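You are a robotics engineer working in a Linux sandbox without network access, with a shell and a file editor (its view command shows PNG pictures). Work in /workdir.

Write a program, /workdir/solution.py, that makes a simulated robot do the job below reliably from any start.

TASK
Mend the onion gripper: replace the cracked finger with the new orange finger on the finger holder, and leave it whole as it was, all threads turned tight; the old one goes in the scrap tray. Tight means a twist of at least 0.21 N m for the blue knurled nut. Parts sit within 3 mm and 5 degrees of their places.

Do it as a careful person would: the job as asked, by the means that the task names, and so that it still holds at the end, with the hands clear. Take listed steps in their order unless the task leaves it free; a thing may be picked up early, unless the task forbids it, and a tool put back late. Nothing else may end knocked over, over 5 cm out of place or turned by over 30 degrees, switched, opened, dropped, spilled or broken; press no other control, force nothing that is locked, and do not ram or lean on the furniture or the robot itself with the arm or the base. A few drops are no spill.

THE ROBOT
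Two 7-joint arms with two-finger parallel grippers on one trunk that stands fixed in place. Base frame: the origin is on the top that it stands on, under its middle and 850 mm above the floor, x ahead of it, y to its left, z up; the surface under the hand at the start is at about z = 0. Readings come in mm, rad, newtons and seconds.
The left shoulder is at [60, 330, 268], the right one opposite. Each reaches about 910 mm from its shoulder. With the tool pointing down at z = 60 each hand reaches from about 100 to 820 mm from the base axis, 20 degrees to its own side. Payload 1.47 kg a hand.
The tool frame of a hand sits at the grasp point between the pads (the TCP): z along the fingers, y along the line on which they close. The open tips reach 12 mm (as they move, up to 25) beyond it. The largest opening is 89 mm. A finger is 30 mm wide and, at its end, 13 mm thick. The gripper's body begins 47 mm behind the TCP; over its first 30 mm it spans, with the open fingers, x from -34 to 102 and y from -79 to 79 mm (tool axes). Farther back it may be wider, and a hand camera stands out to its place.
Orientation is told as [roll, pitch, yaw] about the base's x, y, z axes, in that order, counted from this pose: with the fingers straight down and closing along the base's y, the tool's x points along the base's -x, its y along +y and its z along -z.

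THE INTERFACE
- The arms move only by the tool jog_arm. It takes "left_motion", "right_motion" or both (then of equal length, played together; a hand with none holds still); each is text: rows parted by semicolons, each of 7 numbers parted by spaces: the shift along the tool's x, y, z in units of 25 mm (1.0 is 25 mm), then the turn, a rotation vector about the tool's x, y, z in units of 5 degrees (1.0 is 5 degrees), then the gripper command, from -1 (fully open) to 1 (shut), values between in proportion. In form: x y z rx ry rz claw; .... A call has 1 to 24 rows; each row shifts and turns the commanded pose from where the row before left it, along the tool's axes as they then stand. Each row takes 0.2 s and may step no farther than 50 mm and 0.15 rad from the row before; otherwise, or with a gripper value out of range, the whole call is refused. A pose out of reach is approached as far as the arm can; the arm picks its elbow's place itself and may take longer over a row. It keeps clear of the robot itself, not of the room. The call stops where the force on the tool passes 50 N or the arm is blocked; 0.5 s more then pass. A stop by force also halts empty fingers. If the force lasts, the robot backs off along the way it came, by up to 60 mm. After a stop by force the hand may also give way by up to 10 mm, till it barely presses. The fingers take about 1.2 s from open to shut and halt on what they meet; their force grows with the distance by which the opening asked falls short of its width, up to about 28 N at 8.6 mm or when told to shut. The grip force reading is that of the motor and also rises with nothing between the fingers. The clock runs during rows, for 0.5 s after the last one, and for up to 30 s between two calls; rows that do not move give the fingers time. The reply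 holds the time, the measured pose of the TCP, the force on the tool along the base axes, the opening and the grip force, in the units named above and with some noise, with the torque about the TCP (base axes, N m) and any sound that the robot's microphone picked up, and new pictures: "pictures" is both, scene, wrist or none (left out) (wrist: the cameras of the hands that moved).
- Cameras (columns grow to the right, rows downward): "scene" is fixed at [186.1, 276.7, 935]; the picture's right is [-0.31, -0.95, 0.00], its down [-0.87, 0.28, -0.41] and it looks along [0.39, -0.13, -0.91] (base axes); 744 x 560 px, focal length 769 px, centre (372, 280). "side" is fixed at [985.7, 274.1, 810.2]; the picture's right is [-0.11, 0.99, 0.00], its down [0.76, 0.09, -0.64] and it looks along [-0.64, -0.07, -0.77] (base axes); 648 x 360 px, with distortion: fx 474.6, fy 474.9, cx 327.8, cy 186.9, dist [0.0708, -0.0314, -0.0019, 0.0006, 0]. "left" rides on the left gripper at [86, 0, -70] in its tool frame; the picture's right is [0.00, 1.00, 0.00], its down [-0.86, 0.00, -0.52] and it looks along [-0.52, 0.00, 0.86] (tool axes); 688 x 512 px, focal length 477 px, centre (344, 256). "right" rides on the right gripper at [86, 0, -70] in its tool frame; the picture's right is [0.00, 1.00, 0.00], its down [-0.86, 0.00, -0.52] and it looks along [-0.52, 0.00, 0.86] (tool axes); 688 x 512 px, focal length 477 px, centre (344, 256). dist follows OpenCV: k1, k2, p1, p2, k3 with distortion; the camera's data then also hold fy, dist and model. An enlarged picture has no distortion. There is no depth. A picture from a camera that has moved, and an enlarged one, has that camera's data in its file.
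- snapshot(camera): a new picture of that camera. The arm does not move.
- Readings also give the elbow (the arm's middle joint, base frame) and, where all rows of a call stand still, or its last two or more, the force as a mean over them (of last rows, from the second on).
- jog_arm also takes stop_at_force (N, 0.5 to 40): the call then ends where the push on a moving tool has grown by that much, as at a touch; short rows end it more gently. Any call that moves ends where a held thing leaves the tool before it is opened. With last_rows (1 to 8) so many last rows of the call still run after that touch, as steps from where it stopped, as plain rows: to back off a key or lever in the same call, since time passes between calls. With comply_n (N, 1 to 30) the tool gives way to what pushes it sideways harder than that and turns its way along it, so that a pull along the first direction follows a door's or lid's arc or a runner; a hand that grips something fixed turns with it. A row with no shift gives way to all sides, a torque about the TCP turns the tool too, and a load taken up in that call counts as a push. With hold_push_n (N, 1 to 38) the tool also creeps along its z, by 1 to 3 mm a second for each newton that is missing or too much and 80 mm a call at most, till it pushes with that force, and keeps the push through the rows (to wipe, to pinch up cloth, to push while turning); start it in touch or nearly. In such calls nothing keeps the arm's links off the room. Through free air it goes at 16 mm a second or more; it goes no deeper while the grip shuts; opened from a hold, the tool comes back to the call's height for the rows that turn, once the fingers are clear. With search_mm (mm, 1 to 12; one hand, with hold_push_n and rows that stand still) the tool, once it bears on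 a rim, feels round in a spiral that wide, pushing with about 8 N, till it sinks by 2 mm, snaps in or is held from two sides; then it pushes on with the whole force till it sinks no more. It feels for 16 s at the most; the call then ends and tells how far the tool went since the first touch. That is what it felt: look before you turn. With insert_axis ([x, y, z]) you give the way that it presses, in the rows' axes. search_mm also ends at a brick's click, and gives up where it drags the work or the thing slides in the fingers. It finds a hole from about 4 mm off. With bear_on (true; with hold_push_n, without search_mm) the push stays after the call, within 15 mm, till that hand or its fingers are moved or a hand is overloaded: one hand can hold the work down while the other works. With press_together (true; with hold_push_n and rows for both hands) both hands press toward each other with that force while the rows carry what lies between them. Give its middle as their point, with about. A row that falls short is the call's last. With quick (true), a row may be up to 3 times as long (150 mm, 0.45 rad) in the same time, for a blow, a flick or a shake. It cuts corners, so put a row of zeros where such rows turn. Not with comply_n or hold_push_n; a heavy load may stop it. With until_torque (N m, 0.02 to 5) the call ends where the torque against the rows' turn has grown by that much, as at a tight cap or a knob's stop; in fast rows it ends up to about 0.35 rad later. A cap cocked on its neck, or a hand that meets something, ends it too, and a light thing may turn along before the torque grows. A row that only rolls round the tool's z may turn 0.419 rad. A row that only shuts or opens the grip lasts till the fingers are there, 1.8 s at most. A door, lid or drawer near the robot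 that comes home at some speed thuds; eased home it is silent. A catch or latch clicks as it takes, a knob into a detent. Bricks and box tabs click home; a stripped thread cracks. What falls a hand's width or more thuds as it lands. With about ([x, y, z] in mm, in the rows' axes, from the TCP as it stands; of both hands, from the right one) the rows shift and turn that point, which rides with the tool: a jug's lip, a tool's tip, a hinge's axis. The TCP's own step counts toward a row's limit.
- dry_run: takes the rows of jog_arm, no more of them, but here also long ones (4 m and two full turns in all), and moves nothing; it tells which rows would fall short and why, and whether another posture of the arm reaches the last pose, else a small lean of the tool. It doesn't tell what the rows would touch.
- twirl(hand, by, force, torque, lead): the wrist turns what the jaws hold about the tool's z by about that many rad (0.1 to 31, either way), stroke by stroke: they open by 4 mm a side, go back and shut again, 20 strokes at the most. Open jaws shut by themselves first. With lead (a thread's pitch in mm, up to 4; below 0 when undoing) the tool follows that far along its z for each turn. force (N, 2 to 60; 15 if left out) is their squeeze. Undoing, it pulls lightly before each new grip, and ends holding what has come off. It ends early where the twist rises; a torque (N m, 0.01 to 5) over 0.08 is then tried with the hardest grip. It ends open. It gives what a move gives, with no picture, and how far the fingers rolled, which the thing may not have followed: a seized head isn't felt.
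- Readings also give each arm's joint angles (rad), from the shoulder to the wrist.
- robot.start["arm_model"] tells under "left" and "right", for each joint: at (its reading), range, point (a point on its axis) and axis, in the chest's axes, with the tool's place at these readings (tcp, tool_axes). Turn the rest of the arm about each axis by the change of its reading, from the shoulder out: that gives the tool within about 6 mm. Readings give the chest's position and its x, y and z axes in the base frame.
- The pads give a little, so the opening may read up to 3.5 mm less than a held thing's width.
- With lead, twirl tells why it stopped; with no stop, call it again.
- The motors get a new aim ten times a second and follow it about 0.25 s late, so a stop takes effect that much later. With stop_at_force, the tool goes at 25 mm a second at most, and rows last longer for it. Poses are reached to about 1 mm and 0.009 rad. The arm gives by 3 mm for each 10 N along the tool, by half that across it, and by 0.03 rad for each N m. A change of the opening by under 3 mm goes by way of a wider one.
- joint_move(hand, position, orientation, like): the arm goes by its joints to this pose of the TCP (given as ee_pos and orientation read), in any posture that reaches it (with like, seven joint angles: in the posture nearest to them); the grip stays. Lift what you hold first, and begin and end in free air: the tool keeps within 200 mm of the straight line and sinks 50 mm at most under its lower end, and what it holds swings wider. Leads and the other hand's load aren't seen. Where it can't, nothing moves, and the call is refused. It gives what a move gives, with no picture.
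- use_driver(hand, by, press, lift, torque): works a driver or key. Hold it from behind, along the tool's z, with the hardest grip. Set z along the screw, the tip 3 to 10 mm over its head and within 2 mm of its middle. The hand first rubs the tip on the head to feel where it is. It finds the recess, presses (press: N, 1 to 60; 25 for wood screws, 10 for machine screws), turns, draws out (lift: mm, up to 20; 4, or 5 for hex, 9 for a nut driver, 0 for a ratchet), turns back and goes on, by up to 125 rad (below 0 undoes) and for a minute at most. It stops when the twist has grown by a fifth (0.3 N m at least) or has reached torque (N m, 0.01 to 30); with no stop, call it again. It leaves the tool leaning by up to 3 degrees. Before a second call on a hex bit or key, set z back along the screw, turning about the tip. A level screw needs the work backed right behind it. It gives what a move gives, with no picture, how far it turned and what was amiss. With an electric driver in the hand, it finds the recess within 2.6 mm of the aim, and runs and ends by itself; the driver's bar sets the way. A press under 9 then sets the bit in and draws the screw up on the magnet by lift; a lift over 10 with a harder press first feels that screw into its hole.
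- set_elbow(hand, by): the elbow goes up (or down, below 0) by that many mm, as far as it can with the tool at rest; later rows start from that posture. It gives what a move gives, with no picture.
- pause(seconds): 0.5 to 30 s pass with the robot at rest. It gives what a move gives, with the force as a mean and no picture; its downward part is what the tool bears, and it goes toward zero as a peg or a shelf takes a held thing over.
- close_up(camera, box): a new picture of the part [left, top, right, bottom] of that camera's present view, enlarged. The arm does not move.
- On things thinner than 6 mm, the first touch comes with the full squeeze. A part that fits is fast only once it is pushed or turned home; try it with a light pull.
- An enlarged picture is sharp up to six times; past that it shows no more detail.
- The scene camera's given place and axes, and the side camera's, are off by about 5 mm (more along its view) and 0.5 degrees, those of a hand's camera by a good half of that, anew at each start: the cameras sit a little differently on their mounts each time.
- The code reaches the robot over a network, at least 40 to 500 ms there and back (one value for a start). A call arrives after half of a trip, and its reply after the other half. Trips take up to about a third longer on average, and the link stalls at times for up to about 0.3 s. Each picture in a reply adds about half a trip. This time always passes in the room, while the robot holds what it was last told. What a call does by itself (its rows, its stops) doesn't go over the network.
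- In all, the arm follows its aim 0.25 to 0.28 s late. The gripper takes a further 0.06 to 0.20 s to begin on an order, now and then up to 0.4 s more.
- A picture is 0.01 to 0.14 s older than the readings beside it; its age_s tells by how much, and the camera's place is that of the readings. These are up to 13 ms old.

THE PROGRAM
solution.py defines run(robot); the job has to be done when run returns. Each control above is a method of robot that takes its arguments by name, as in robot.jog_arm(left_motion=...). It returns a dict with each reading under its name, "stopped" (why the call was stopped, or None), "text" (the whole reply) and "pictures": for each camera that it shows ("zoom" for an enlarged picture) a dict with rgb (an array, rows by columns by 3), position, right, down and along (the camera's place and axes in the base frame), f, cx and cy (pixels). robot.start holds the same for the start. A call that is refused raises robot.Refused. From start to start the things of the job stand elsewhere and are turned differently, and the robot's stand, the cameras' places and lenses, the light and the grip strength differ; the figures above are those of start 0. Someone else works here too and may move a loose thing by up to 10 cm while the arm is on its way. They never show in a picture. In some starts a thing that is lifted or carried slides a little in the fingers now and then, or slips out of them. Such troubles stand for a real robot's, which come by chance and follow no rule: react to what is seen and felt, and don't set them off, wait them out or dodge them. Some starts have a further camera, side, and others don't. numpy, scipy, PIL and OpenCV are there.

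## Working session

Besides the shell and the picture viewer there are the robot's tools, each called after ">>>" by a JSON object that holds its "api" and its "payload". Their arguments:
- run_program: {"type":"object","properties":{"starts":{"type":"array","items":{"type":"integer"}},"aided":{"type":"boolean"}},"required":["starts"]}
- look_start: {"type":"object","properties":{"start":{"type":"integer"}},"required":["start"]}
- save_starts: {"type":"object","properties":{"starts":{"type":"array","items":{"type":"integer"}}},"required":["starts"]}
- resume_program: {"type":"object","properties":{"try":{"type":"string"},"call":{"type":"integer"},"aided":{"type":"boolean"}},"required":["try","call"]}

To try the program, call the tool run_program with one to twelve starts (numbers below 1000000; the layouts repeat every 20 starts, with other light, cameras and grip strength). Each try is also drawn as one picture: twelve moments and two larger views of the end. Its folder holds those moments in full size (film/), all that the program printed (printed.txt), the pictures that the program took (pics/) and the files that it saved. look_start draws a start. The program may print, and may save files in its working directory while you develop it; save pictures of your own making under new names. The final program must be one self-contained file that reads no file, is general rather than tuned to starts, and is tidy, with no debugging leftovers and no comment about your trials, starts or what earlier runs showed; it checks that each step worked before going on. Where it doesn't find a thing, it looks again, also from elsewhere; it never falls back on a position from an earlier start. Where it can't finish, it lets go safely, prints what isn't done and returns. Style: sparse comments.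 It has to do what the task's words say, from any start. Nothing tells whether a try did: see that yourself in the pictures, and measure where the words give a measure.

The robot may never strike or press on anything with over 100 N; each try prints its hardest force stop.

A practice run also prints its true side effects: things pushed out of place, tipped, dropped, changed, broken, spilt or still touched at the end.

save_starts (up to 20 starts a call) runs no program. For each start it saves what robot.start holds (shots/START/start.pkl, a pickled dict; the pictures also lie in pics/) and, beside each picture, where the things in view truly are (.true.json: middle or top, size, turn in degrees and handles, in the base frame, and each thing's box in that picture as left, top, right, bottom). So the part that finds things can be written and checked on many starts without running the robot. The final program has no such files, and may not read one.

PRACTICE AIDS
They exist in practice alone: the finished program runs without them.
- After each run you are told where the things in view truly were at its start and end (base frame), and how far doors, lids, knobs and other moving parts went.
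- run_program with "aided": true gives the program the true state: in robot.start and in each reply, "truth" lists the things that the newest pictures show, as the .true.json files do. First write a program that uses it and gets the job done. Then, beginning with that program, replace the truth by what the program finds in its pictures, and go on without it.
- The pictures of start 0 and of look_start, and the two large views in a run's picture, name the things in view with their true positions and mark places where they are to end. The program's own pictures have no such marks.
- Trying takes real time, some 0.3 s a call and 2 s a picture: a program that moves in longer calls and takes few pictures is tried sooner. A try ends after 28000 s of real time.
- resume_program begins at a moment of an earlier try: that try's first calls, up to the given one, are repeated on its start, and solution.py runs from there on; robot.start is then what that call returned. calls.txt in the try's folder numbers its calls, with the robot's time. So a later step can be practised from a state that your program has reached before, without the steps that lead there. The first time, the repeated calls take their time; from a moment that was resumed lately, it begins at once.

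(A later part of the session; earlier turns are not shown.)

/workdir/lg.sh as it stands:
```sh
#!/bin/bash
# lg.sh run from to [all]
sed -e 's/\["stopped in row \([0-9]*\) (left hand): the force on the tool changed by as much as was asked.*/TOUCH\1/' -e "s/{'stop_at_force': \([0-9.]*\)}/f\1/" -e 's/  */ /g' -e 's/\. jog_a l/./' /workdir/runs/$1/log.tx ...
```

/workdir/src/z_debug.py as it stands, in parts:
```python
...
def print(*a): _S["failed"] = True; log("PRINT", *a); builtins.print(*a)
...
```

>>> {"api": "run_program", "payload": {"starts": [3,9,12,15,16,17,18,19,23,43,63,29], "aided": true}}

```text
start 3: the program ran to its end; ended at 668 s after 316 calls; force stops 0; side effects: none; picture: runs/013_start3/film.png
truly, at the start (base frame, mm): onion gripper middle [551.0, 359.0, 77.0], turned -176.0 degrees; orange finger middle [552.0, 343.0, 76.0], turned -176.0 degrees; orange finger middle [584.0, 379.0, 76.0], turned -86.0 degrees; orange finger middle [516.0, 374.0, 76.0], turned -86.0 degrees; orange finger middle [500.0, 155.0, 62.0], turned 86.0 degrees; round cover middle [549.0, 376.0, 132.0], turned -175.0 degrees; blue knurled nut middle [550.0, 376.0, 149.0], turned -176.0 degrees; cracked finger middle [547.0, 410.0, 76.0], turned -176.0 degrees; grip scrap top [547.0, 18.0, 4.0], turned 120.0 degrees; onion middle [250.0, 20.0, 31.0], turned 0.0 degrees; finger holder middle [500.0, 155.0, 47.0], turned 86.0 degrees; scrap tray middle [547.0, 18.0, 13.0], turned 120.0 degrees; onion middle [258.0, 417.0, 31.0], turned 0.0 degrees; onion middle [266.0, 496.0, 36.0], turned 0.0 degrees
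truly, at the end (base frame, mm): onion gripper middle [551.0, 359.0, 77.0], turned -175.0 degrees; orange finger middle [552.0, 343.0, 76.0], turned -175.0 degrees; orange finger middle [583.0, 380.0, 76.0], turned -85.0 degrees; orange finger middle [546.0, 411.0, 76.0], turned -176.0 degrees; round cover middle [550.0, 377.0, 132.0], turned -175.0 degrees; blue knurled nut middle [549.0, 377.0, 149.0], turned 82.0 degrees; cracked finger middle [540.0, 21.0, 11.0], turned 30.0 degrees; grip scrap top [547.0, 18.0, 4.0], turned 120.0 degrees; finger holder middle [500.0, 155.0, 47.0], turned 86.0 degrees; onion middle [240.0, -310.0, 36.0], turned 0.0 degrees; onion middle [258.0, 417.0, 31.0], turned 0.0 degrees; onion middle [266.0, 496.0, 36.0], turned 0.0 degrees

start 9: the program ran to its end; ended at 602 s after 329 calls; force stops 0; side effects: none; picture: runs/013_start9/film.png
truly, at the start (base frame, mm): onion gripper middle [509.0, 353.0, 77.0], turned 166.0 degrees; orange finger middle [505.0, 337.0, 76.0], turned 166.0 degrees; orange finger middle [546.0, 362.0, 76.0], turned -104.0 degrees; orange finger middle [480.0, 378.0, 76.0], turned -104.0 degrees; orange finger middle [502.0, 181.0, 62.0], turned 98.0 degrees; round cover middle [513.0, 370.0, 132.0], turned 166.0 degrees; blue knurled nut middle [513.0, 370.0, 149.0], turned 166.0 degrees; cracked finger middle [521.0, 403.0, 76.0], turned 166.0 degrees; grip scrap top [644.0, 66.0, 4.0], turned 93.0 degrees; onion middle [258.0, 417.0, 31.0], turned 0.0 degrees; onion middle [266.0, 496.0, 36.0], turned 0.0 degrees; onion middle [124.0, 510.0, 33.0], turned 0.0 degrees; onion middle [250.0, 20.0, 31.0], turned 0.0 degrees; finger holder middle [502.0, 181.0, 47.0],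 turned 98.0 degrees
truly, at the end (base frame, mm): onion gripper middle [509.0, 353.0, 77.0], turned 166.0 degrees; orange finger middle [504.0, 337.0, 76.0], turned 166.0 degrees; orange finger middle [545.0, 362.0, 76.0], turned -104.0 degrees; orange finger middle [521.0, 404.0, 76.0], turned 165.0 degrees; round cover middle [513.0, 371.0, 132.0], turned 166.0 degrees; blue knurled nut middle [513.0, 370.0, 149.0], turned 127.0 degrees; cracked finger middle [638.0, 69.0, 11.0], turned 3.0 degrees; grip scrap top [644.0, 66.0, 4.0], turned 93.0 degrees; finger holder middle [502.0, 181.0, 47.0], turned 98.0 degrees; onion middle [240.0, -310.0, 36.0], turned 0.0 degrees; onion middle [258.0, 417.0, 31.0], turned 0.0 degrees; onion middle [266.0, 496.0, 36.0], turned 0.0 degrees

start 12: the program ran to its end; ended at 546 s after 318 calls; force stops 0; side effects: none; picture: runs/013_start12/film.png
truly, at the start (base frame, mm): onion gripper middle [568.0, 357.0, 77.0], turned 178.0 degrees; orange finger middle [567.0, 341.0, 76.0], turned 178.0 degrees; orange finger middle [602.0, 374.0, 76.0], turned -92.0 degrees; orange finger middle [534.0, 376.0, 76.0], turned -92.0 degrees; orange finger middle [499.0, 180.0, 62.0], turned 92.0 degrees; round cover middle [568.0, 375.0, 132.0], turned 177.0 degrees; blue knurled nut middle [568.0, 375.0, 149.0], turned 178.0 degrees; cracked finger middle [569.0, 408.0, 76.0], turned 178.0 degrees; grip scrap top [499.0, 53.0, 4.0], turned 99.0 degrees; onion middle [250.0, 20.0, 31.0], turned 0.0 degrees; scrap tray middle [499.0, 53.0, 13.0], turned 99.0 degrees; finger holder middle [499.0, 180.0, 47.0], turned 92.0 degrees; onion middle [258.0, 417.0, 31.0], turned 0.0 degrees; onion middle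 [266.0, 496.0, 36.0], turned 0.0 degrees; onion middle [124.0, 510.0, 33.0], turned 0.0 degrees
truly, at the end (base frame, mm): onion gripper middle [567.0, 358.0, 77.0], turned 179.0 degrees; orange finger middle [567.0, 341.0, 76.0], turned 179.0 degrees; orange finger middle [602.0, 374.0, 76.0], turned -91.0 degrees; orange finger middle [533.0, 376.0, 76.0], turned -91.0 degrees; orange finger middle [569.0, 409.0, 76.0], turned 178.0 degrees; round cover middle [568.0, 375.0, 132.0], turned 175.0 degrees; blue knurled nut middle [568.0, 375.0, 149.0], turned 51.0 degrees; cracked finger middle [493.0, 60.0, 11.0], turned 9.0 degrees; grip scrap top [499.0, 53.0, 4.0], turned 99.0 degrees; finger holder middle [499.0, 180.0, 47.0], turned 92.0 degrees; onion middle [240.0, -310.0, 36.0], turned 0.0 degrees; onion middle [258.0, 417.0, 31.0], turned 0.0 degrees; onion middle [266.0, 496.0, 36.0], turned 0.0 degrees

start 15: the program ran to its end; ended at 552 s after 308 calls; force stops 0; side effects: none; picture: runs/013_start15/film.png
truly, at the start (base frame, mm): onion gripper middle [558.0, 349.0, 77.0], turned -178.0 degrees; orange finger middle [559.0, 333.0, 76.0], turned -178.0 degrees; orange finger middle [592.0, 368.0, 76.0], turned -88.0 degrees; orange finger middle [524.0, 365.0, 76.0], turned -88.0 degrees; orange finger middle [436.0, 257.0, 62.0], turned 88.0 degrees; round cover middle [557.0, 367.0, 132.0], turned -178.0 degrees; blue knurled nut middle [558.0, 367.0, 149.0], turned -178.0 degrees; cracked finger middle [556.0, 400.0, 76.0], turned -178.0 degrees; grip scrap top [512.0, 110.0, 4.0], turned -6.0 degrees; onion middle [250.0, 20.0, 31.0], turned 0.0 degrees; scrap tray middle [512.0, 110.0, 13.0], turned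 -6.0 degrees; onion middle [266.0, 496.0, 36.0], turned 0.0 degrees; finger holder middle [436.0, 257.0, 47.0], turned 88.0 degrees; onion middle [258.0, 417.0, 31.0], turned 0.0 degrees; onion middle [124.0, 510.0, 33.0], turned 0.0 degrees
truly, at the end (base frame, mm): onion gripper middle [558.0, 349.0, 77.0], turned -178.0 degrees; orange finger middle [558.0, 333.0, 76.0], turned -178.0 degrees; orange finger middle [591.0, 368.0, 76.0], turned -88.0 degrees; orange finger middle [523.0, 365.0, 76.0], turned -88.0 degrees; orange finger middle [556.0, 401.0, 76.0], turned -177.0 degrees; round cover middle [558.0, 367.0, 132.0], turned -177.0 degrees; blue knurled nut middle [557.0, 366.0, 149.0], turned 109.0 degrees; cracked finger middle [513.0, 107.0, 11.0], turned 85.0 degrees; grip scrap top [512.0, 110.0, 4.0], turned -6.0 degrees; finger holder middle [436.0, 257.0, 47.0], turned 88.0 degrees; onion middle [240.0, -310.0, 36.0], turned 0.0 degrees; scrap tray middle [512.0, 110.0, 13.0], turned -6.0 degrees; onion middle [258.0, 417.0, 31.0], turned 0.0 degrees; onion middle [266.0, 496.0, 36.0], turned 0.0 degrees

start 16: the program ran to its end; ended at 648 s after 330 calls; force stops 0; side effects: none; picture: runs/013_start16/film.png
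truly, at the start (base frame, mm): onion gripper middle [497.0, 342.0, 77.0], turned 179.0 degrees; orange finger middle [497.0, 325.0, 76.0], turned 179.0 degrees; orange finger middle [531.0, 359.0, 76.0], turned -90.0 degrees; orange finger middle [463.0, 359.0, 76.0], turned -91.0 degrees; orange finger middle [525.0, 116.0, 62.0], turned 121.0 degrees; round cover middle [497.0, 359.0, 132.0], turned 179.0 degrees; blue knurled nut middle [497.0, 359.0, 149.0], turned 179.0 degrees; cracked finger middle [497.0, 393.0, 76.0], turned 179.0 degrees; grip scrap top [643.0, 70.0, 4.0], turned 89.0 degrees; onion middle [266.0, 496.0, 36.0], turned 0.0 degrees; onion middle [258.0, 417.0, 31.0], turned 0.0 degrees; onion middle [250.0, 20.0, 31.0], turned 0.0 degrees; finger holder middle [525.0, 116.0, 47.0], turned 121.0 degrees; onion middle [124.0, 510.0, 33.0], turned 0.0 degrees
truly, at the end (base frame, mm): onion gripper middle [497.0, 342.0, 77.0], turned 180.0 degrees; orange finger middle [531.0, 359.0, 76.0], turned -90.0 degrees; orange finger middle [463.0, 360.0, 76.0], turned -90.0 degrees; orange finger middle [497.0, 394.0, 76.0], turned 180.0 degrees; round cover middle [497.0, 360.0, 132.0], turned 176.0 degrees; blue knurled nut middle [497.0, 360.0, 149.0], turned -49.0 degrees; cracked finger middle [641.0, 70.0, 11.0], turned -1.0 degrees; grip scrap top [643.0, 70.0, 4.0], turned 89.0 degrees; onion middle [240.0, -310.0, 36.0], turned 0.0 degrees; onion middle [258.0, 417.0, 31.0], turned 0.0 degrees; finger holder middle [525.0, 116.0, 47.0], turned 121.0 degrees; onion middle [266.0, 496.0, 36.0], turned 0.0 degrees

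start 17: the program ran to its end; ended at 536 s after 301 calls; force stops 0; side effects: none; picture: runs/013_start17/film.png
truly, at the start (base frame, mm): onion gripper middle [584.0, 300.0, 77.0], turned 177.0 degrees; orange finger middle [583.0, 283.0, 76.0], turned 177.0 degrees; orange finger middle [619.0, 315.0, 76.0], turned -93.0 degrees; orange finger middle [551.0, 319.0, 76.0], turned -93.0 degrees; orange finger middle [525.0, 102.0, 62.0], turned 102.0 degrees; round cover middle [585.0, 317.0, 132.0], turned 177.0 degrees; blue knurled nut middle [585.0, 317.0, 149.0], turned 177.0 degrees; cracked finger middle [587.0, 351.0, 76.0], turned 177.0 degrees; grip scrap top [629.0, 126.0, 4.0], turned 88.0 degrees; onion middle [250.0, -30.0, 31.0], turned 0.0 degrees; finger holder middle [525.0, 102.0, 47.0], turned 102.0 degrees; onion middle [258.0, 367.0, 31.0], turned 0.0 degrees; onion middle [266.0, 446.0, 36.0], turned 0.0 degrees
truly, at the end (base frame, mm): onion gripper middle [584.0, 300.0, 77.0], turned 177.0 degrees; orange finger middle [583.0, 283.0, 76.0], turned 177.0 degrees; orange finger middle [619.0, 316.0, 76.0], turned -93.0 degrees; orange finger middle [551.0, 319.0, 76.0], turned -93.0 degrees; orange finger middle [587.0, 352.0, 76.0], turned 177.0 degrees; round cover middle [585.0, 317.0, 132.0], turned 177.0 degrees; blue knurled nut middle [585.0, 317.0, 149.0], turned 45.0 degrees; cracked finger middle [630.0, 131.0, 11.0], turned -2.0 degrees; grip scrap top [629.0, 126.0, 4.0], turned 88.0 degrees; finger holder middle [525.0, 102.0, 47.0], turned 102.0 degrees; scrap tray middle [629.0, 126.0, 13.0], turned 88.0 degrees; onion middle [240.0, -360.0, 36.0], turned 0.0 degrees; onion middle [258.0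, 367.0, 31.0], turned 0.0 degrees

start 18: the program ran to its end; ended at 461 s after 201 calls; force stops 0; side effects: none; picture: runs/013_start18/film.png
truly, at the start (base frame, mm): onion gripper middle [449.0, 347.0, 77.0], turned -173.0 degrees; orange finger middle [451.0, 330.0, 76.0], turned -173.0 degrees; orange finger middle [480.0, 368.0, 76.0], turned -83.0 degrees; orange finger middle [413.0, 360.0, 76.0], turned -83.0 degrees; orange finger middle [479.0, 104.0, 62.0], turned 100.0 degrees; round cover middle [446.0, 364.0, 132.0], turned -173.0 degrees; blue knurled nut middle [446.0, 364.0, 149.0], turned -173.0 degrees; cracked finger middle [442.0, 398.0, 76.0], turned -173.0 degrees; grip scrap top [574.0, 114.0, 4.0], turned 85.0 degrees; finger holder middle [479.0, 104.0, 47.0], turned 100.0 degrees; onion middle [216.0, 496.0, 36.0], turned 0.0 degrees; onion middle [208.0, 417.0, 31.0], turned 0.0 degrees; onion middle [200.0, 20.0, 31.0], turned 0.0 degrees; scrap tray middle [574.0, 114.0, 13.0], turned 85.0 degrees
truly, at the end (base frame, mm): onion gripper middle [448.0, 347.0, 77.0], turned -173.0 degrees; orange finger middle [450.0, 330.0, 76.0], turned -173.0 degrees; orange finger middle [480.0, 368.0, 76.0], turned -83.0 degrees; orange finger middle [412.0, 360.0, 76.0], turned -83.0 degrees; orange finger middle [479.0, 104.0, 62.0], turned 100.0 degrees; round cover middle [452.0, -57.0, 9.0], turned 160.0 degrees; blue knurled nut middle [421.0, 201.0, 8.0], turned 22.0 degrees; cracked finger middle [590.0, 163.0, 24.0], turned 110.0 degrees; grip scrap top [574.0, 114.0, 4.0], turned 85.0 degrees; finger holder middle [479.0, 104.0, 47.0], turned 100.0 degrees; scrap tray middle [574.0, 114.0,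 13.0], turned 85.0 degrees; onion middle [190.0, -310.0, 36.0], turned 0.0 degrees
Not done: the cracked finger could not be laid in the tray

start 19: the program ran to its end; ended at 587 s after 331 calls; force stops 0; side effects: none; picture: runs/013_start19/film.png
truly, at the start (base frame, mm): onion gripper middle [422.0, 357.0, 77.0], turned -169.0 degrees; orange finger middle [425.0, 341.0, 76.0], turned -169.0 degrees; orange finger middle [452.0, 381.0, 76.0], turned -79.0 degrees; orange finger middle [385.0, 368.0, 76.0], turned -79.0 degrees; orange finger middle [449.0, 221.0, 62.0], turned 104.0 degrees; round cover middle [418.0, 375.0, 132.0], turned -170.0 degrees; blue knurled nut middle [418.0, 375.0, 149.0], turned -169.0 degrees; cracked finger middle [412.0, 408.0, 76.0], turned -169.0 degrees; grip scrap top [561.0, 5.0, 4.0], turned 119.0 degrees; finger holder middle [449.0, 221.0, 47.0], turned 104.0 degrees; onion middle [200.0, 20.0, 31.0], turned 0.0 degrees; scrap tray middle [561.0, 5.0, 13.0], turned 119.0 degrees; onion middle [216.0, 496.0, 36.0], turned 0.0 degrees; onion middle [208.0, 417.0, 31.0], turned 0.0 degrees
truly, at the end (base frame, mm): onion gripper middle [421.0, 358.0, 77.0], turned -169.0 degrees; orange finger middle [425.0, 342.0, 76.0], turned -169.0 degrees; orange finger middle [451.0, 382.0, 76.0], turned -78.0 degrees; orange finger middle [384.0, 368.0, 76.0], turned -79.0 degrees; orange finger middle [411.0, 408.0, 76.0], turned -169.0 degrees; round cover middle [418.0, 375.0, 132.0], turned -168.0 degrees; blue knurled nut middle [418.0, 375.0, 149.0], turned -68.0 degrees; cracked finger middle [558.0, 3.0, 11.0], turned 29.0 degrees; grip scrap top [561.0, 5.0, 4.0], turned 119.0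 degrees; finger holder middle [449.0, 221.0, 47.0], turned 104.0 degrees; onion middle [208.0, 417.0, 31.0], turned 0.0 degrees; onion middle [216.0, 496.0, 36.0], turned 0.0 degrees; onion middle [190.0, -310.0, 36.0], turned 0.0 degrees

start 23: the program ran to its end; ended at 628 s after 316 calls; force stops 0; side effects: none; picture: runs/013_start23/film.png
truly, at the start (base frame, mm): onion gripper middle [551.0, 359.0, 77.0], turned -176.0 degrees; orange finger middle [552.0, 343.0, 76.0], turned -176.0 degrees; orange finger middle [584.0, 379.0, 76.0], turned -86.0 degrees; orange finger middle [516.0, 374.0, 76.0], turned -86.0 degrees; orange finger middle [500.0, 155.0, 62.0], turned 86.0 degrees; round cover middle [549.0, 376.0, 132.0], turned -175.0 degrees; blue knurled nut middle [550.0, 376.0, 149.0], turned -176.0 degrees; cracked finger middle [547.0, 410.0, 76.0], turned -176.0 degrees; grip scrap top [547.0, 18.0, 4.0], turned 120.0 degrees; onion middle [250.0, 20.0, 31.0], turned 0.0 degrees; onion middle [266.0, 496.0, 36.0], turned 0.0 degrees; onion middle [258.0, 417.0, 31.0], turned 0.0 degrees; finger holder middle [500.0, 155.0, 47.0], turned 86.0 degrees
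truly, at the end (base frame, mm): onion gripper middle [551.0, 359.0, 77.0], turned -175.0 degrees; orange finger middle [553.0, 343.0, 76.0], turned -175.0 degrees; orange finger middle [584.0, 379.0, 76.0], turned -85.0 degrees; orange finger middle [516.0, 374.0, 76.0], turned -85.0 degrees; orange finger middle [547.0, 411.0, 76.0], turned -177.0 degrees; round cover middle [550.0, 376.0, 132.0], turned -176.0 degrees; blue knurled nut middle [550.0, 377.0, 149.0], turned 26.0 degrees; cracked finger middle [535.0, 24.0, 11.0], turned 29.0 degrees; grip scrap top [547.0, 18.0, 4.0], turned 120.0 degrees; finger holder middle [500.0, 155.0, 47.0], turned 86.0 degrees; onion middle [240.0, -310.0, 36.0], turned 0.0 degrees; onion middle [258.0, 417.0, 31.0], turned 0.0 degrees; onion middle [266.0, 496.0, 36.0], turned 0.0 degrees

start 43: the program ran to its end; ended at 521 s after 299 calls; force stops 0; side effects: none; picture: runs/013_start43/film.png
truly, at the start (base frame, mm): onion gripper middle [551.0, 359.0, 77.0], turned -176.0 degrees; orange finger middle [552.0, 343.0, 76.0], turned -176.0 degrees; orange finger middle [584.0, 379.0, 76.0], turned -86.0 degrees; orange finger middle [516.0, 374.0, 76.0], turned -86.0 degrees; orange finger middle [500.0, 155.0, 62.0], turned 86.0 degrees; round cover middle [549.0, 376.0, 132.0], turned -175.0 degrees; blue knurled nut middle [550.0, 376.0, 149.0], turned -176.0 degrees; cracked finger middle [547.0, 410.0, 76.0], turned -176.0 degrees; grip scrap top [547.0, 18.0, 4.0], turned 120.0 degrees; onion middle [266.0, 496.0, 36.0], turned 0.0 degrees; onion middle [258.0, 417.0, 31.0], turned 0.0 degrees; finger holder middle [500.0, 155.0, 47.0], turned 86.0 degrees; scrap tray middle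 [547.0, 18.0, 13.0], turned 120.0 degrees; onion middle [250.0, 20.0, 31.0], turned 0.0 degrees; onion middle [124.0, 510.0, 33.0], turned 0.0 degrees
truly, at the end (base frame, mm): onion gripper middle [551.0, 359.0, 77.0], turned -175.0 degrees; orange finger middle [552.0, 343.0, 76.0], turned -175.0 degrees; orange finger middle [583.0, 379.0, 76.0], turned -85.0 degrees; orange finger middle [547.0, 411.0, 76.0], turned -176.0 degrees; round cover middle [550.0, 377.0, 132.0], turned -176.0 degrees; blue knurled nut middle [550.0, 377.0, 149.0], turned 37.0 degrees; cracked finger middle [547.0, 22.0, 11.0], turned 30.0 degrees; grip scrap top [547.0, 18.0, 4.0], turned 120.0 degrees; finger holder middle [500.0, 155.0, 47.0], turned 86.0 degrees; onion middle [240.0, -310.0, 36.0], turned 0.0 degrees; onion middle [258.0, 417.0, 31.0], turned 0.0 degrees; onion middle [266.0, 496.0, 36.0], turned 0.0 degrees

start 63: the program ran to its end; ended at 626 s after 330 calls; force stops 0; side effects: none; picture: runs/013_start63/film.png
truly, at the start (base frame, mm): onion gripper middle [551.0, 359.0, 77.0], turned -176.0 degrees; orange finger middle [552.0, 343.0, 76.0], turned -176.0 degrees; orange finger middle [584.0, 379.0, 76.0], turned -86.0 degrees; orange finger middle [516.0, 374.0, 76.0], turned -86.0 degrees; orange finger middle [500.0, 155.0, 62.0], turned 86.0 degrees; round cover middle [549.0, 376.0, 132.0], turned -175.0 degrees; blue knurled nut middle [550.0, 376.0, 149.0], turned -176.0 degrees; cracked finger middle [547.0, 410.0, 76.0], turned -176.0 degrees; grip scrap top [547.0, 18.0, 4.0], turned 120.0 degrees; onion middle [266.0, 496.0, 36.0], turned 0.0 degrees; onion middle [258.0, 417.0, 31.0], turned 0.0 degrees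; onion middle [124.0, 510.0, 33.0], turned 0.0 degrees; onion middle [250.0, 20.0, 31.0], turned 0.0 degrees; finger holder middle [500.0, 155.0, 47.0], turned 86.0 degrees; scrap tray middle [547.0, 18.0, 13.0], turned 120.0 degrees
truly, at the end (base frame, mm): onion gripper middle [549.0, 360.0, 77.0], turned -174.0 degrees; orange finger middle [551.0, 344.0, 76.0], turned -174.0 degrees; orange finger middle [581.0, 381.0, 76.0], turned -84.0 degrees; orange finger middle [513.0, 374.0, 76.0], turned -84.0 degrees; orange finger middle [544.0, 412.0, 76.0], turned -176.0 degrees; round cover middle [548.0, 378.0, 132.0], turned 141.0 degrees; blue knurled nut middle [547.0, 378.0, 149.0], turned 84.0 degrees; cracked finger middle [539.0, 24.0, 11.0], turned 28.0 degrees; grip scrap top [547.0, 18.0, 4.0], turned 120.0 degrees; finger holder middle [500.0, 155.0, 47.0], turned 86.0 degrees; onion middle [240.0, -310.0, 36.0], turned 0.0 degrees; onion middle [258.0, 417.0, 31.0], turned 0.0 degrees; onion middle [266.0, 496.0, 36.0], turned 0.0 degrees

start 29: the program ran to its end; ended at 593 s after 312 calls; force stops 0; side effects: none; picture: runs/013_start29/film.png
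truly, at the start (base frame, mm): onion gripper middle [509.0, 353.0, 77.0], turned 166.0 degrees; orange finger middle [505.0, 337.0, 76.0], turned 166.0 degrees; orange finger middle [546.0, 362.0, 76.0], turned -104.0 degrees; orange finger middle [480.0, 378.0, 76.0], turned -104.0 degrees; orange finger middle [502.0, 181.0, 62.0], turned 98.0 degrees; round cover middle [513.0, 370.0, 132.0], turned 166.0 degrees; blue knurled nut middle [513.0, 370.0, 149.0], turned 166.0 degrees; cracked finger middle [521.0, 403.0, 76.0], turned 166.0 degrees; grip scrap top [644.0, 66.0, 4.0], turned 93.0 degrees; onion middle [266.0, 496.0, 36.0], turned 0.0 degrees; onion middle [258.0, 417.0, 31.0], turned 0.0 degrees; onion middle [250.0, 20.0, 31.0], turned 0.0 degrees; finger holder middle [502.0, 181.0, 47.0], turned 98.0 degrees; onion middle [124.0, 510.0, 33.0], turned 0.0 degrees
truly, at the end (base frame, mm): onion gripper middle [509.0, 353.0, 77.0], turned 166.0 degrees; orange finger middle [505.0, 337.0, 76.0], turned 166.0 degrees; orange finger middle [546.0, 362.0, 76.0], turned -104.0 degrees; orange finger middle [480.0, 378.0, 76.0], turned -104.0 degrees; orange finger middle [521.0, 404.0, 76.0], turned 165.0 degrees; round cover middle [513.0, 371.0, 132.0], turned 166.0 degrees; blue knurled nut middle [513.0, 370.0, 149.0], turned 158.0 degrees; cracked finger middle [637.0, 69.0, 11.0], turned 2.0 degrees; grip scrap top [644.0, 66.0, 4.0], turned 93.0 degrees; finger holder middle [502.0, 181.0, 47.0], turned 98.0 degrees; onion middle [240.0, -310.0, 36.0], turned 0.0 degrees; onion middle [258.0, 417.0, 31.0], turned 0.0 degrees; onion middle [266.0, 496.0, 36.0], turned 0.0 degrees
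```

```bash
cd /workdir && ./lg.sh 013_start18 160 205 230; for s in 3 9 12 15 16 17 18 19 23 43 63 29; do echo "== $s"; grep -E "False|search|PRINT" runs/013_start$s/log.txt | sed 's/  */ /g' | cut -c1-150; done
```

```text
 355.9 #161 . [578.8, 159.0, 283.0] [-0.1 62.1 85. ] F [-0.4, -0.1, -0.4] Tz 0.01 w 28.0 j7 -1.213 
 355.9 #162 refit share 1.00 True scrap tray [573.6 112.2 0.0 y85.2 l0.0] err [-0.4 -1.8 0. ] true yaw 85.0 tilt 0
 362.3 #163 . f4.0 [578.8, 160.2, 164.4] [-0.1 62. 85.1] F [0.1, -0.8, 0.0] Tz 0.01 w 28.0 j7 -1.349 
 366.9 #164 . f4.0 [585.4, 162.6, 83.1] [-3.4 61.7 82.4] F [0.1, 0.1, -1.1] Tz -0.02 w 28.0 j7 -1.457 ['the left forearm leant on something, up to 40 N', 'hardest press of base, trunk or arm so far: 40 N']
 369.4 #165 . f2.5 [591.7, 166.5, 79.3] [-5. 61.4 81.4] F [0.5, -0.1, -0.5] Tz -0.01 w 28.0 j7 -1.471 ['the left forearm leant on something, up to 59 N', 'hardest press of base, trunk or arm so far: 59 N', 'stops so far: 1', 'stop
 372.1 #166 . f12.0 [590.5, 166.0, 120.2] [-4.8 61.4 81.5] F [0.1, 0.5, -0.6] Tz 0.0 w 28.0 j7 -1.426 ['the left forearm leant on something, up to 5 N', 'hardest press of base, trunk or arm so far: 59 N', 'stops so far: 1']
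 372.1 #166 > locate scrap tray
 376.1 #167 . [573.7, 113.2, 295.6] [ 0.3 -0.1 78.4] F [-0.5, -0.1, 0.4] Tz -0.02 w 28.0 j7 -0.967 ['hardest press of base, trunk or arm so far: 59 N', 'stops so far: 1']
 376.1 #168 refit share 0.94 True scrap tray [574.5 114.2 0.0 y85.2 l0.0] err [ 0.5 0.2 -0. ] true yaw 85.0 tilt 0
 376.1 #168 check_hold share 0.80 held [0.4 -0.4 -28.1 y-88.9 l2.1] cracked finger [574.1 113.6 267.5 y-10.5 l2.0] err [-0.2 -0.5 -1.5] true yaw -12.0 tilt 0
 379.9 #170 . [578.2, 163.6, 282.5] [ 0.1 62.1 85.2] F [0.0, 0.6, -0.2] Tz -0.03 w 28.0 j7 -1.239 ['hardest press of base, trunk or arm so far: 59 N', 'stops so far: 1']
 379.9 #171 refit share 1.00 True scrap tray [573.4 114.2 0.0 y85.0 l0.0] err [-0.6 0.2 -0. ] true yaw 85.0 tilt 0
 386.2 #172 . f4.0 [578.7, 163.4, 163.8] [ 0.2 62. 85.3] F [-0.3, 0.5, -0.2] Tz -0.04 w 28.0 j7 -1.365 ['hardest press of base, trunk or arm so far: 59 N', 'stops so far: 1']
 391.1 #173 . f4.0 [584.7, 167.5, 79.3] [-3.5 61.6 82.3] F [0.1, -0.3, -0.4] Tz -0.01 w 28.0 j7 -1.491 ['the left forearm leant on something, up to 49 N', 'hardest press of base, trunk or arm so far: 59 N', 'stops so far: 1']
 393.1 #174 . f2.5 [588.7, 170.0, 76.9] [-4.6 61.5 81.6] F [0.3, 0.4, -0.6] Tz 0.01 w 28.0 j7 -1.496 ['the left forearm leant on something, up to 58 N', 'hardest press of base, trunk or arm so far: 59 N', 'stops so far: 2', 'stopp
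 395.7 #175 . f12.0 [587.5, 169.6, 117.0] [-4.4 61.5 81.7] F [0.6, 0.5, -0.3] Tz -0.01 w 28.0 j7 -1.45 ['the left forearm leant on something, up to 5 N', 'hardest press of base, trunk or arm so far: 59 N', 'stops so far: 2']
 395.7 #175 > locate scrap tray
 399.7 #176 . [573.1, 113.4, 296.5] [ 0. 0.3 78.3] F [-0.5, 0.7, 0.3] Tz -0.03 w 28.0 j7 -0.977 ['hardest press of base, trunk or arm so far: 59 N', 'stops so far: 2']
 399.7 #177 refit share 0.94 True scrap tray [574.2 114.1 0.0 y85.2 l0.0] err [ 0.2 0.1 -0. ] true yaw 85.0 tilt 0
 399.7 #177 check_hold share 0.85 held [0.6 -0.1 -28.3 y-89.1 l2.0] cracked finger [573.3 113.8 268.2 y-10.8 l2.3] err [ 0.1 -0.5 -1.8] true yaw -12.0 tilt 0
 403.4 #179 . [579.9, 164.4, 284.4] [ 0.2 62.2 85.1] F [0.8, -0.1, -0.1] Tz 0.01 w 28.0 j7 -1.264 ['hardest press of base, trunk or arm so far: 59 N', 'stops so far: 2']
 403.4 #180 refit share 0.97 True scrap tray [573.6 114.2 0.0 y85.2 l0.0] err [-0.4 0.2 -0. ] true yaw 85.0 tilt 0
 409.6 #181 . f4.0 [578.1, 164.5, 163.4] [ 0.4 62. 85.3] F [0.0, 0.0, 0.0] Tz 0.0 w 28.0 j7 -1.388 ['hardest press of base, trunk or arm so far: 59 N', 'stops so far: 2']
 414.5 #182 . f4.0 [584.5, 168.0, 77.3] [-2.6 61.7 83. ] F [0.7, 0.1, -0.5] Tz 0.0 w 28.0 j7 -1.511 ['the left forearm leant on something, up to 40 N', 'hardest press of base, trunk or arm so far: 59 N', 'stops so far: 2']
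 416.8 #183 . f2.5 [589.4, 170.2, 75.2] [-4.6 61.4 81.5] F [-0.2, -0.2, 0.3] Tz -0.01 w 28.0 j7 -1.524 ['the left forearm leant on something, up to 59 N', 'hardest press of base, trunk or arm so far: 59 N', 'stops so far: 3', 'sto
 419.4 #184 . f12.0 [588.8, 169.1, 115.1] [-4.3 61.4 81.6] F [-0.3, 0.6, 0.8] Tz 0.01 w 28.0 j7 -1.478 ['the left forearm leant on something, up to 5 N', 'hardest press of base, trunk or arm so far: 59 N', 'stops so far: 3']
 419.4 #184 > locate scrap tray
 423.6 #185 . [572.4, 113.9, 296.2] [ 0.3 -0.2 78. ] F [-0.5, 0.0, 0.2] Tz 0.0 w 28.0 j7 -0.998 ['hardest press of base, trunk or arm so far: 59 N', 'stops so far: 3']
 423.6 #186 refit share 0.95 True scrap tray [574.3 114.3 0.0 y85.2 l0.0] err [ 0.3 0.3 -0. ] true yaw 85.0 tilt 0
 423.6 #186 check_hold share 0.74 held [0.5 -0.4 -27.6 y-89.1 l0.3] cracked finger [572.8 114.4 268.6 y-11.1 l0.3] err [ 0.6 0.3 -0.4] true yaw -12.0 tilt 0
 427.7 #188 . [577.8, 164.6, 282.5] [ 0.3 62. 85.6] F [-0.3, -0.2, -0.3] Tz -0.02 w 28.0 j7 -1.279 ['hardest press of base, trunk or arm so far: 59 N', 'stops so far: 3']
 427.7 #189 refit share 1.00 True scrap tray [573.6 114.4 0.0 y85.0 l0.0] err [-0.4 0.4 -0. ] true yaw 85.0 tilt 0
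 433.9 #190 . f4.0 [576.4, 163.6, 163.1] [ 0.3 62. 85.5] F [0.1, 0.2, 0.6] Tz -0.04 w 28.0 j7 -1.417 ['hardest press of base, trunk or arm so far: 59 N', 'stops so far: 3']
 438.5 #191 . f4.0 [582.2, 166.3, 78.2] [-2.1 61.7 83.6] F [0.1, 0.7, -0.6] Tz 0.01 w 28.0 j7 -1.517 ['the left forearm leant on something, up to 32 N', 'hardest press of base, trunk or arm so far: 59 N', 'stops so far: 3']
 440.9 #192 . f2.5 [587.2, 168.5, 77.0] [-4.2 61.6 81.9] F [-0.6, 0.0, -0.1] Tz 0.03 w 28.0 j7 -1.534 ['the left forearm leant on something, up to 60 N', 'hardest press of base, trunk or arm so far: 59 N', 'stops so far: 4', 'stop
 443.5 #193 . f12.0 [587.3, 168.2, 116.3] [-4. 61.6 82. ] F [-0.3, 0.3, 0.0] Tz 0.06 w 28.0 j7 -1.489 ['the left forearm leant on something, up to 5 N', 'hardest press of base, trunk or arm so far: 59 N', 'stops so far: 4']
 443.5 #193 PRINT Not done: the cracked finger could not be laid in the tray
 445.6 #194 . [587.3, 168.1, 116.0] [-3.9 61.6 82.1] F [0.3, 0.4, 1.0] Tz 0.03 w 88.8 j7 -1.489 ['hardest press of base, trunk or arm so far: 59 N', 'stops so far: 4']
 451.2 #195 . [619.1, 243.1, 335.3] [ -0.2 5.4 -117.9] F [1.2, -0.6, 0.4] Tz -0.04 w 88.8 j7 1.042 ['hardest press of base, trunk or arm so far: 59 N', 'stops so far: 4']
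 452.5 #196 . [621.1, 251.2, 349.1] [ -0.1 -0.1 -103.2] F [-0.4, 0.8, -0.4] Tz 0.01 w 88.8 j7 1.225 ['hardest press of base, trunk or arm so far: 59 N', 'stops so far: 4']
 452.5 #197 TRUTH [('onion gripper', [448.0, 347.0, 77.0], -173.0, 0), ('orange finger', [450.0, 330.0, 76.0], -173.0, 0), ('orange finger', [480.0, 368.0, 76.0], -83.0, 0), ('orange finger', [412.0, 360.0, 76.0], -83.0, 0), ('ora
 458.7 #198 . [559.7, 97.0, 349.6] [ 0.2 0. 74.4] F [-0.4, 0.0, 1.0] Tz 0.01 w 88.8 j7 -1.503 ['hardest press of base, trunk or arm so far: 59 N', 'stops so far: 4']
 460.0 #199 . [554.6, 83.6, 350.9] [ 0. 0.1 58.2] F [0.2, -0.3, 0.0] Tz 0.01 w 88.8 j7 -1.758 ['hardest press of base, trunk or arm so far: 59 N', 'stops so far: 4']
 460.0 #200 TRUTH [('onion gripper', [448.0, 347.0, 77.0], -173.0, 0), ('orange finger', [450.0, 330.0, 76.0], -173.0, 0), ('orange finger', [480.0, 368.0, 76.0], -83.0, 0), ('orange finger', [412.0, 360.0, 76.0], -83.0, 0), ('ora
== 3
 481.6 #223 . jog_a l {'hold_push_n': 5, 'search_mm': 3} [549.4, 375.6, 154.2] [ -0.3 -0.3 -86.7] F [-0.2, -0.3, 1.1] Tz -0.02 w 36.0 j7 1.508 ['the l
 532.3 #250 . jog_a l {'hold_push_n': 5, 'search_mm': 3} [549.4, 377.1, 177.2] [ 0.8 -0.9 109.4] F [-0.4, -0.6, 0.9] Tz -0.01 w 29.2 j7 -1.312 ['the l
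== 9
 442.5 #236 . jog_a l {'hold_push_n': 5, 'search_mm': 3} [512.4, 369.2, 154.2] [ 0. 0.5 -105.8] F [1.3, -0.5, 0.5] Tz 0.0 w 35.9 j7 1.229 ['the left t
== 12
 394.8 #225 . jog_a l {'hold_push_n': 5, 'search_mm': 3} [567.7, 373.5, 155.4] [ -0.1 -0.2 -93.7] F [-0.3, -0.2, 0.5] Tz -0.01 w 35.8 j7 1.379 ['the l
 435.5 #252 . jog_a l {'hold_push_n': 5, 'search_mm': 3} [567.5, 376.5, 176.8] [ 0.5 0.5 103.1] F [-0.3, -0.7, 0.2] Tz 0.05 w 29.3 j7 -1.442 ['the lef
== 15
 369.6 #204 . jog_a l {'hold_push_n': 5, 'search_mm': 3} [557.6, 367.7, 155.5] [ 0.1 -0.5 -86.5] F [0.2, -0.6, -0.2] Tz -0.01 w 35.9 j7 1.443 ['the le
 385.2 #214 refit share 0.00 False nut [613.7 210.7 0.0 y-134.0 l0.0] err [83.7 -4.3 -0. ] true yaw -105.0 tilt 0
 389.5 #218 refit share 0.00 False nut [613.7 210.7 0.0 y-134.0 l0.0] err [83.7 -4.3 -0. ] true yaw -105.0 tilt 0
 430.8 #242 . jog_a l {'hold_push_n': 5, 'search_mm': 3} [557.9, 368.1, 175.5] [ 0.4 2.4 78.4] F [0.0, 0.5, 0.4] Tz -0.03 w 29.3 j7 -1.962 ['the left 
== 16
 422.8 #220 . jog_a l {'hold_push_n': 5, 'search_mm': 3} [496.7, 358.5, 155.1] [ -0.1 -0.2 -90.7] F [0.4, -0.6, 0.5] Tz -0.04 w 36.2 j7 0.908 ['the le
 465.0 #247 . jog_a l {'hold_push_n': 5, 'search_mm': 3} [497.7, 358.5, 175.7] [ -0.6 0.1 -55.8] F [0.6, 1.5, 1.2] Tz 0.02 w 29.1 j7 1.48 ['the left t
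 534.0 #268 refit share 0.56 False onion gripper [497.1 359.6 0.0 y90.0 l0.0] err [ 0.1 0.1 -0.5] true yaw 180.0 tilt 0
 596.2 #303 refit share 0.57 False onion gripper [497.1 359.9 0.0 y90.3 l0.0] err [ 0.2 0.4 -0.5] true yaw 180.0 tilt 0
 609.1 #310 refit share 0.58 False onion gripper [497.1 359.9 0.0 y90.3 l0.0] err [ 0.2 0.4 -0.5] true yaw 180.0 tilt 0
== 17
 377.3 #208 . jog_a l {'hold_push_n': 5, 'search_mm': 3} [585.3, 315.2, 154.3] [ -0.1 0.2 -93.2] F [-0.6, -0.4, 1.6] Tz 0.0 w 36.3 j7 1.517 ['the left
 418.9 #235 . jog_a l {'hold_push_n': 5, 'search_mm': 3} [584.0, 316.2, 176.4] [ -0.3 0.2 -137.3] F [0.2, 0.0, 0.6] Tz 0.01 w 29.5 j7 0.75 ['the left 
 472.6 #267 refit share 0.59 False onion gripper [584.3 317.0 0.0 y86.9 l0.0] err [-0.6 -0.5 -0.5] true yaw 177.0 tilt 0
== 18
 50.1 #18 refit share 0.59 False scrap tray [577.1 111.2 0.0 y85.4 l0.0] err [ 3.1 -2.8 -0. ] true yaw 85.0 tilt 0
 443.5 #193 PRINT Not done: the cracked finger could not be laid in the tray
== 19
 421.6 #239 . jog_a l {'hold_push_n': 5, 'search_mm': 3} [418.5, 374.4, 154.8] [ -0.1 -0.1 -78.8] F [-0.6, 0.2, 0.3] Tz 0.0 w 35.9 j7 1.972 ['the left
== 23
 452.8 #223 . jog_a l {'hold_push_n': 5, 'search_mm': 3} [549.6, 376.2, 154.6] [ -0.2 0.1 -87.5] F [-0.2, 0.4, 0.0] Tz 0.0 w 36.0 j7 1.567 ['the left 
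 501.4 #250 . jog_a l {'hold_push_n': 5, 'search_mm': 3} [550.1, 376.8, 175.6] [ 0.6 0.6 138.9] F [-0.4, -0.4, 0.6] Tz -0.01 w 29.5 j7 -0.784 ['the le
== 43
 352.5 #204 . jog_a l {'hold_push_n': 5, 'search_mm': 3} [550.0, 376.2, 171.4] [ -0.3 0.2 -85.8] F [-0.5, 0.6, -0.1] Tz 0.0 w 36.0 j7 1.606 ['the left
 358.8 #206 . jog_a l {'hold_push_n': 5, 'search_mm': 3} [549.5, 376.2, 154.1] [ -0.2 0. -85.8] F [-1.1, -0.7, 0.3] Tz 0.03 w 36.0 j7 1.611 ['the left
 402.0 #233 . jog_a l {'hold_push_n': 5, 'search_mm': 3} [549.1, 377.0, 175.2] [ -0.1 -0.2 139.4] F [0.0, -0.4, 0.7] Tz 0.0 w 30.2 j7 -0.73 ['the left
== 63
 409.6 #212 refit share 0.00 False cover [618.2 121.5 0.0 y67.4 l0.0] err [-26.8 36.5 0.5] true yaw 156.0 tilt 0
 505.9 #264 . jog_a l {'hold_push_n': 5, 'search_mm': 3} [546.6, 378.4, 176.2] [ -0.6 1. 137. ] F [-0.2, -0.8, 4.2] Tz 0.02 w 29.3 j7 -0.876 ['the lef
== 29
```

View /workdir/runs/013_start18/film.png

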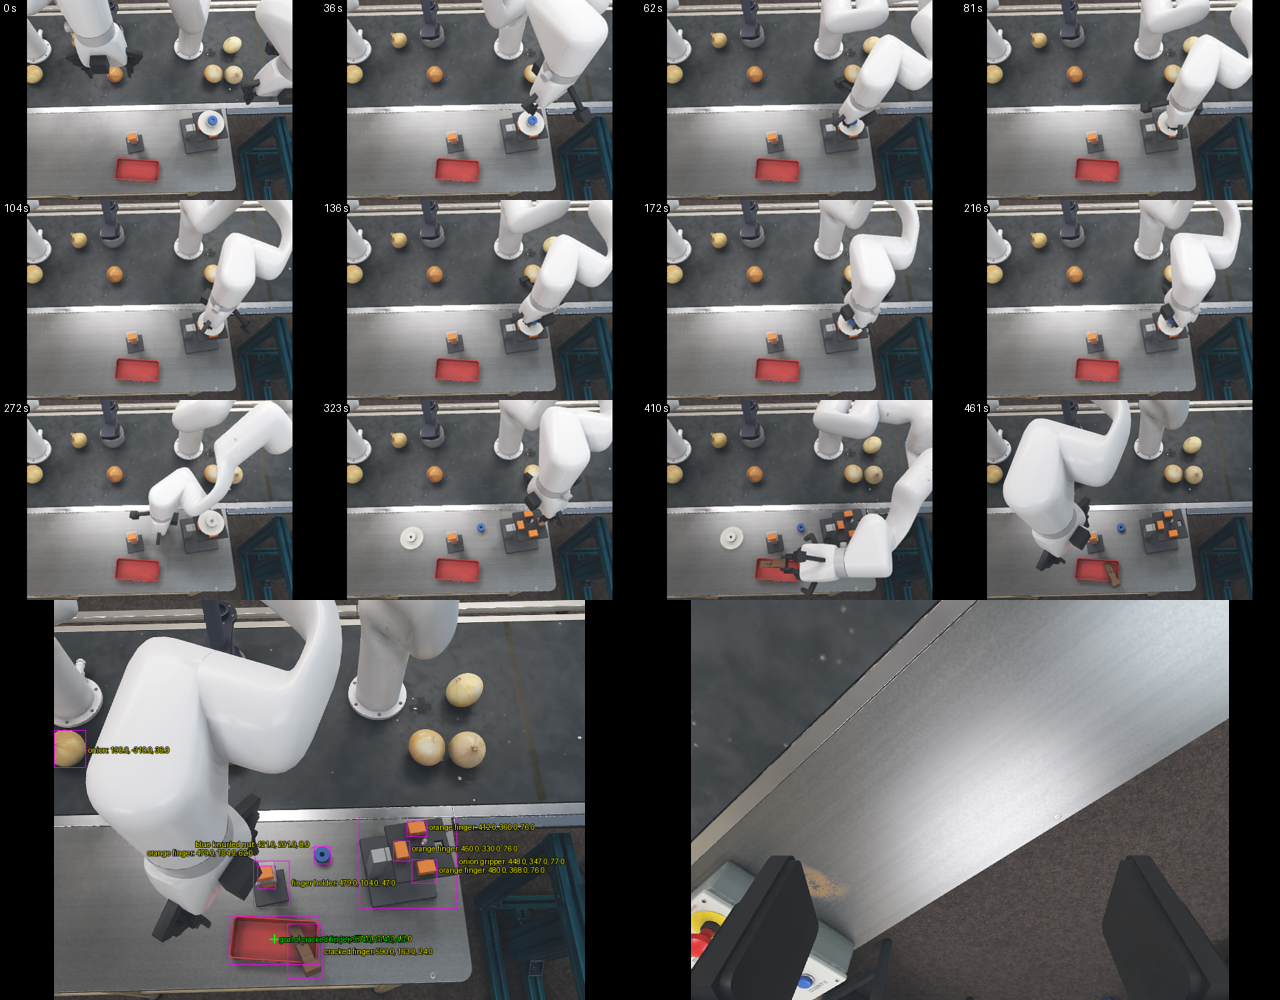

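```bash
cd /workdir && cp solution.py tmp/sol_013.py && python3 - <<'E'
import pickle,numpy as np
np.set_printoptions(precision=2,suppress=True,linewidth=170)
s=pickle.load(open('shots/18/start.pkl','rb'))
m=s['arm_model']['left']
print(type(m), m.keys() if isinstance(m,dict) else len(m))
print(m)
print(s['left_joint angles'],s['left_ee_pos'],s['left_elbow'], s['pictures'].keys())
E
sed -n 160,167p runs/013_start18/calls.txt | cut -c1-200
cat > solution.py <<'E'
def run(robot):
    s=robot.start
    print(s["text"])
    for c in ("scene","side","right"):
        try: robot.snapshot(camera=c)
        except Exception as e: print(e)
E
```

```text
<class 'dict'> dict_keys(['at', 'range', 'point', 'axis', 'slides', 'tcp', 'tool_axes'])
{'at': [-1.3275, -0.36634, 0.81943, 2.00311, 0.26896, 1.40028, 2.55289], 'range': [[-3.05433, 3.05433], [-2.02458, 2.05949], [-3.05433, 3.05433], [-0.05236, 3.15905], [-3.05433, 3.05433], [-1.65806, 3.10669], [-3.05433, 3.05433]], 'point': [[60.0, 330.0, 0.0], [60.0, 330.0, 0.0], [34.7, 228.1, 273.6], [80.0, 251.4, 286.4], [382.7, 428.8, 302.1], [382.7, 428.8, 302.1], [445.9, 471.0, 205.2]], 'axis': [[0.0, 0.0, -1.0], [-0.9706, 0.2409, 0.0], [0.0863, 0.3477, -0.9336], [-0.4982, 0.8266, 0.2618], [-0.8195, -0.5475, 0.1691], [-0.5555, 0.8315, -0.0001], [-0.0006, -0.0003, 1.0]], 'slides': [False, False, False, False, False, False, False], 'tcp': [446.0, 471.1, 55.4], 'tool_axes': [[-1.0, -0.0002, -0.0006], [-0.0002, 1.0, 0.0003], [0.0006, 0.0003, -1.0]]}
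[-1.328, -0.367, 0.82, 2.004, 0.269, 1.4, 2.553] [446.1, 471.1, 323.4] [79.9, 247.2, 551.7] dict_keys(['scene', 'right', 'left', 'side'])
160 350.5 s dry_run
161 355.9 s jog_arm
162 356.3 s snapshot
163 362.3 s jog_arm
164 366.9 s jog_arm
165 369.4 s jog_arm
166 372.1 s jog_arm
167 376.1 s jog_arm
```

>>> {"api": "resume_program", "payload": {"try": "runs/013_start18", "call": 164}}

```text
start 18: the program ran to its end; ended at 363 s after 3 calls; force stops 0; side effects: grip stand is still touched; grip worn is still touched; picture: runs/014_start18/film.png
truly, at the start (base frame, mm): onion gripper middle [449.0, 347.0, 77.0], turned -173.0 degrees; orange finger middle [451.0, 330.0, 76.0], turned -173.0 degrees; orange finger middle [480.0, 368.0, 76.0], turned -83.0 degrees; orange finger middle [413.0, 360.0, 76.0], turned -83.0 degrees; orange finger middle [479.0, 104.0, 62.0], turned 100.0 degrees; round cover middle [446.0, 364.0, 132.0], turned -173.0 degrees; blue knurled nut middle [446.0, 364.0, 149.0], turned -173.0 degrees; cracked finger middle [442.0, 398.0, 76.0], turned -173.0 degrees; grip scrap top [574.0, 114.0, 4.0], turned 85.0 degrees; finger holder middle [479.0, 104.0, 47.0], turned 100.0 degrees; onion middle [216.0, 496.0, 36.0], turned 0.0 degrees; onion middle [208.0, 417.0, 31.0], turned 0.0 degrees; onion middle [200.0, 20.0, 31.0], turned 0.0 degrees; scrap tray middle [574.0, 114.0, 13.0], turned 85.0 degrees
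truly, at the end (base frame, mm): onion gripper middle [448.0, 347.0, 77.0], turned -172.0 degrees; orange finger middle [450.0, 331.0, 76.0], turned -172.0 degrees; orange finger middle [479.0, 369.0, 76.0], turned -82.0 degrees; orange finger middle [412.0, 360.0, 76.0], turned -82.0 degrees; orange finger middle [479.0, 104.0, 62.0], turned 100.0 degrees; round cover middle [452.0, -57.0, 9.0], turned 160.0 degrees; blue knurled nut middle [421.0, 201.0, 8.0], turned 22.0 degrees; cracked finger middle [582.0, 110.0, 56.0], turned -4.0 degrees; grip scrap top [574.0, 114.0, 4.0], turned 85.0 degrees; scrap tray middle [574.0, 114.0, 13.0], turned 85.0 degrees; finger holder middle [479.0, 104.0, 47.0], turned 100.0 degrees; onion middle [190.0, -310.0, 36.0], turned 0.0 degrees; onion middle [200.0, 20.0, 31.0], turned 0.0 degrees
t: 361.3
left_ee_pos: [585.7, 162.7, 83.8]
left_orientation: [-0.058, 1.08, 1.436]
left_force: [0.1, 0.9, -1.3]
left_ft_torque: [0.03, 0.02, 0.02]
left_width: 28.2
left_gripper_force: 27.6
left_joint angles: [-1.117, 1.543, 1.354, 1.897, -0.51, 0.845, -1.45]
left_elbow: [235.1, 568.7, 263.7]
right_ee_pos: [379.6, -328.9, 377.9]
right_orientation: [0.0, 0.003, -0.698]
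right_force: [-0.8, 0.3, 0.0]
right_ft_torque: [-0.02, 0.02, 0.01]
right_width: 88.5
right_gripper_force: 0.0
right_joint angles: [0.436, -0.546, -0.3, 2.086, -0.154, 1.585, -2.267]
right_elbow: [-32.0, -391.0, 542.2]
left joints allow a turn about the tool's z of: [1.92, -5.411]
the left forearm leant on something, up to 36 N
chest position: [-0.1, -0.0, 267.9]
chest axes: [[1.0, 0.0, 0.0006], [0.0, 1.0, 0.0005], [-0.0006, -0.0005, 1.0]]
hardest press of base, trunk or arm so far: 36 N
```

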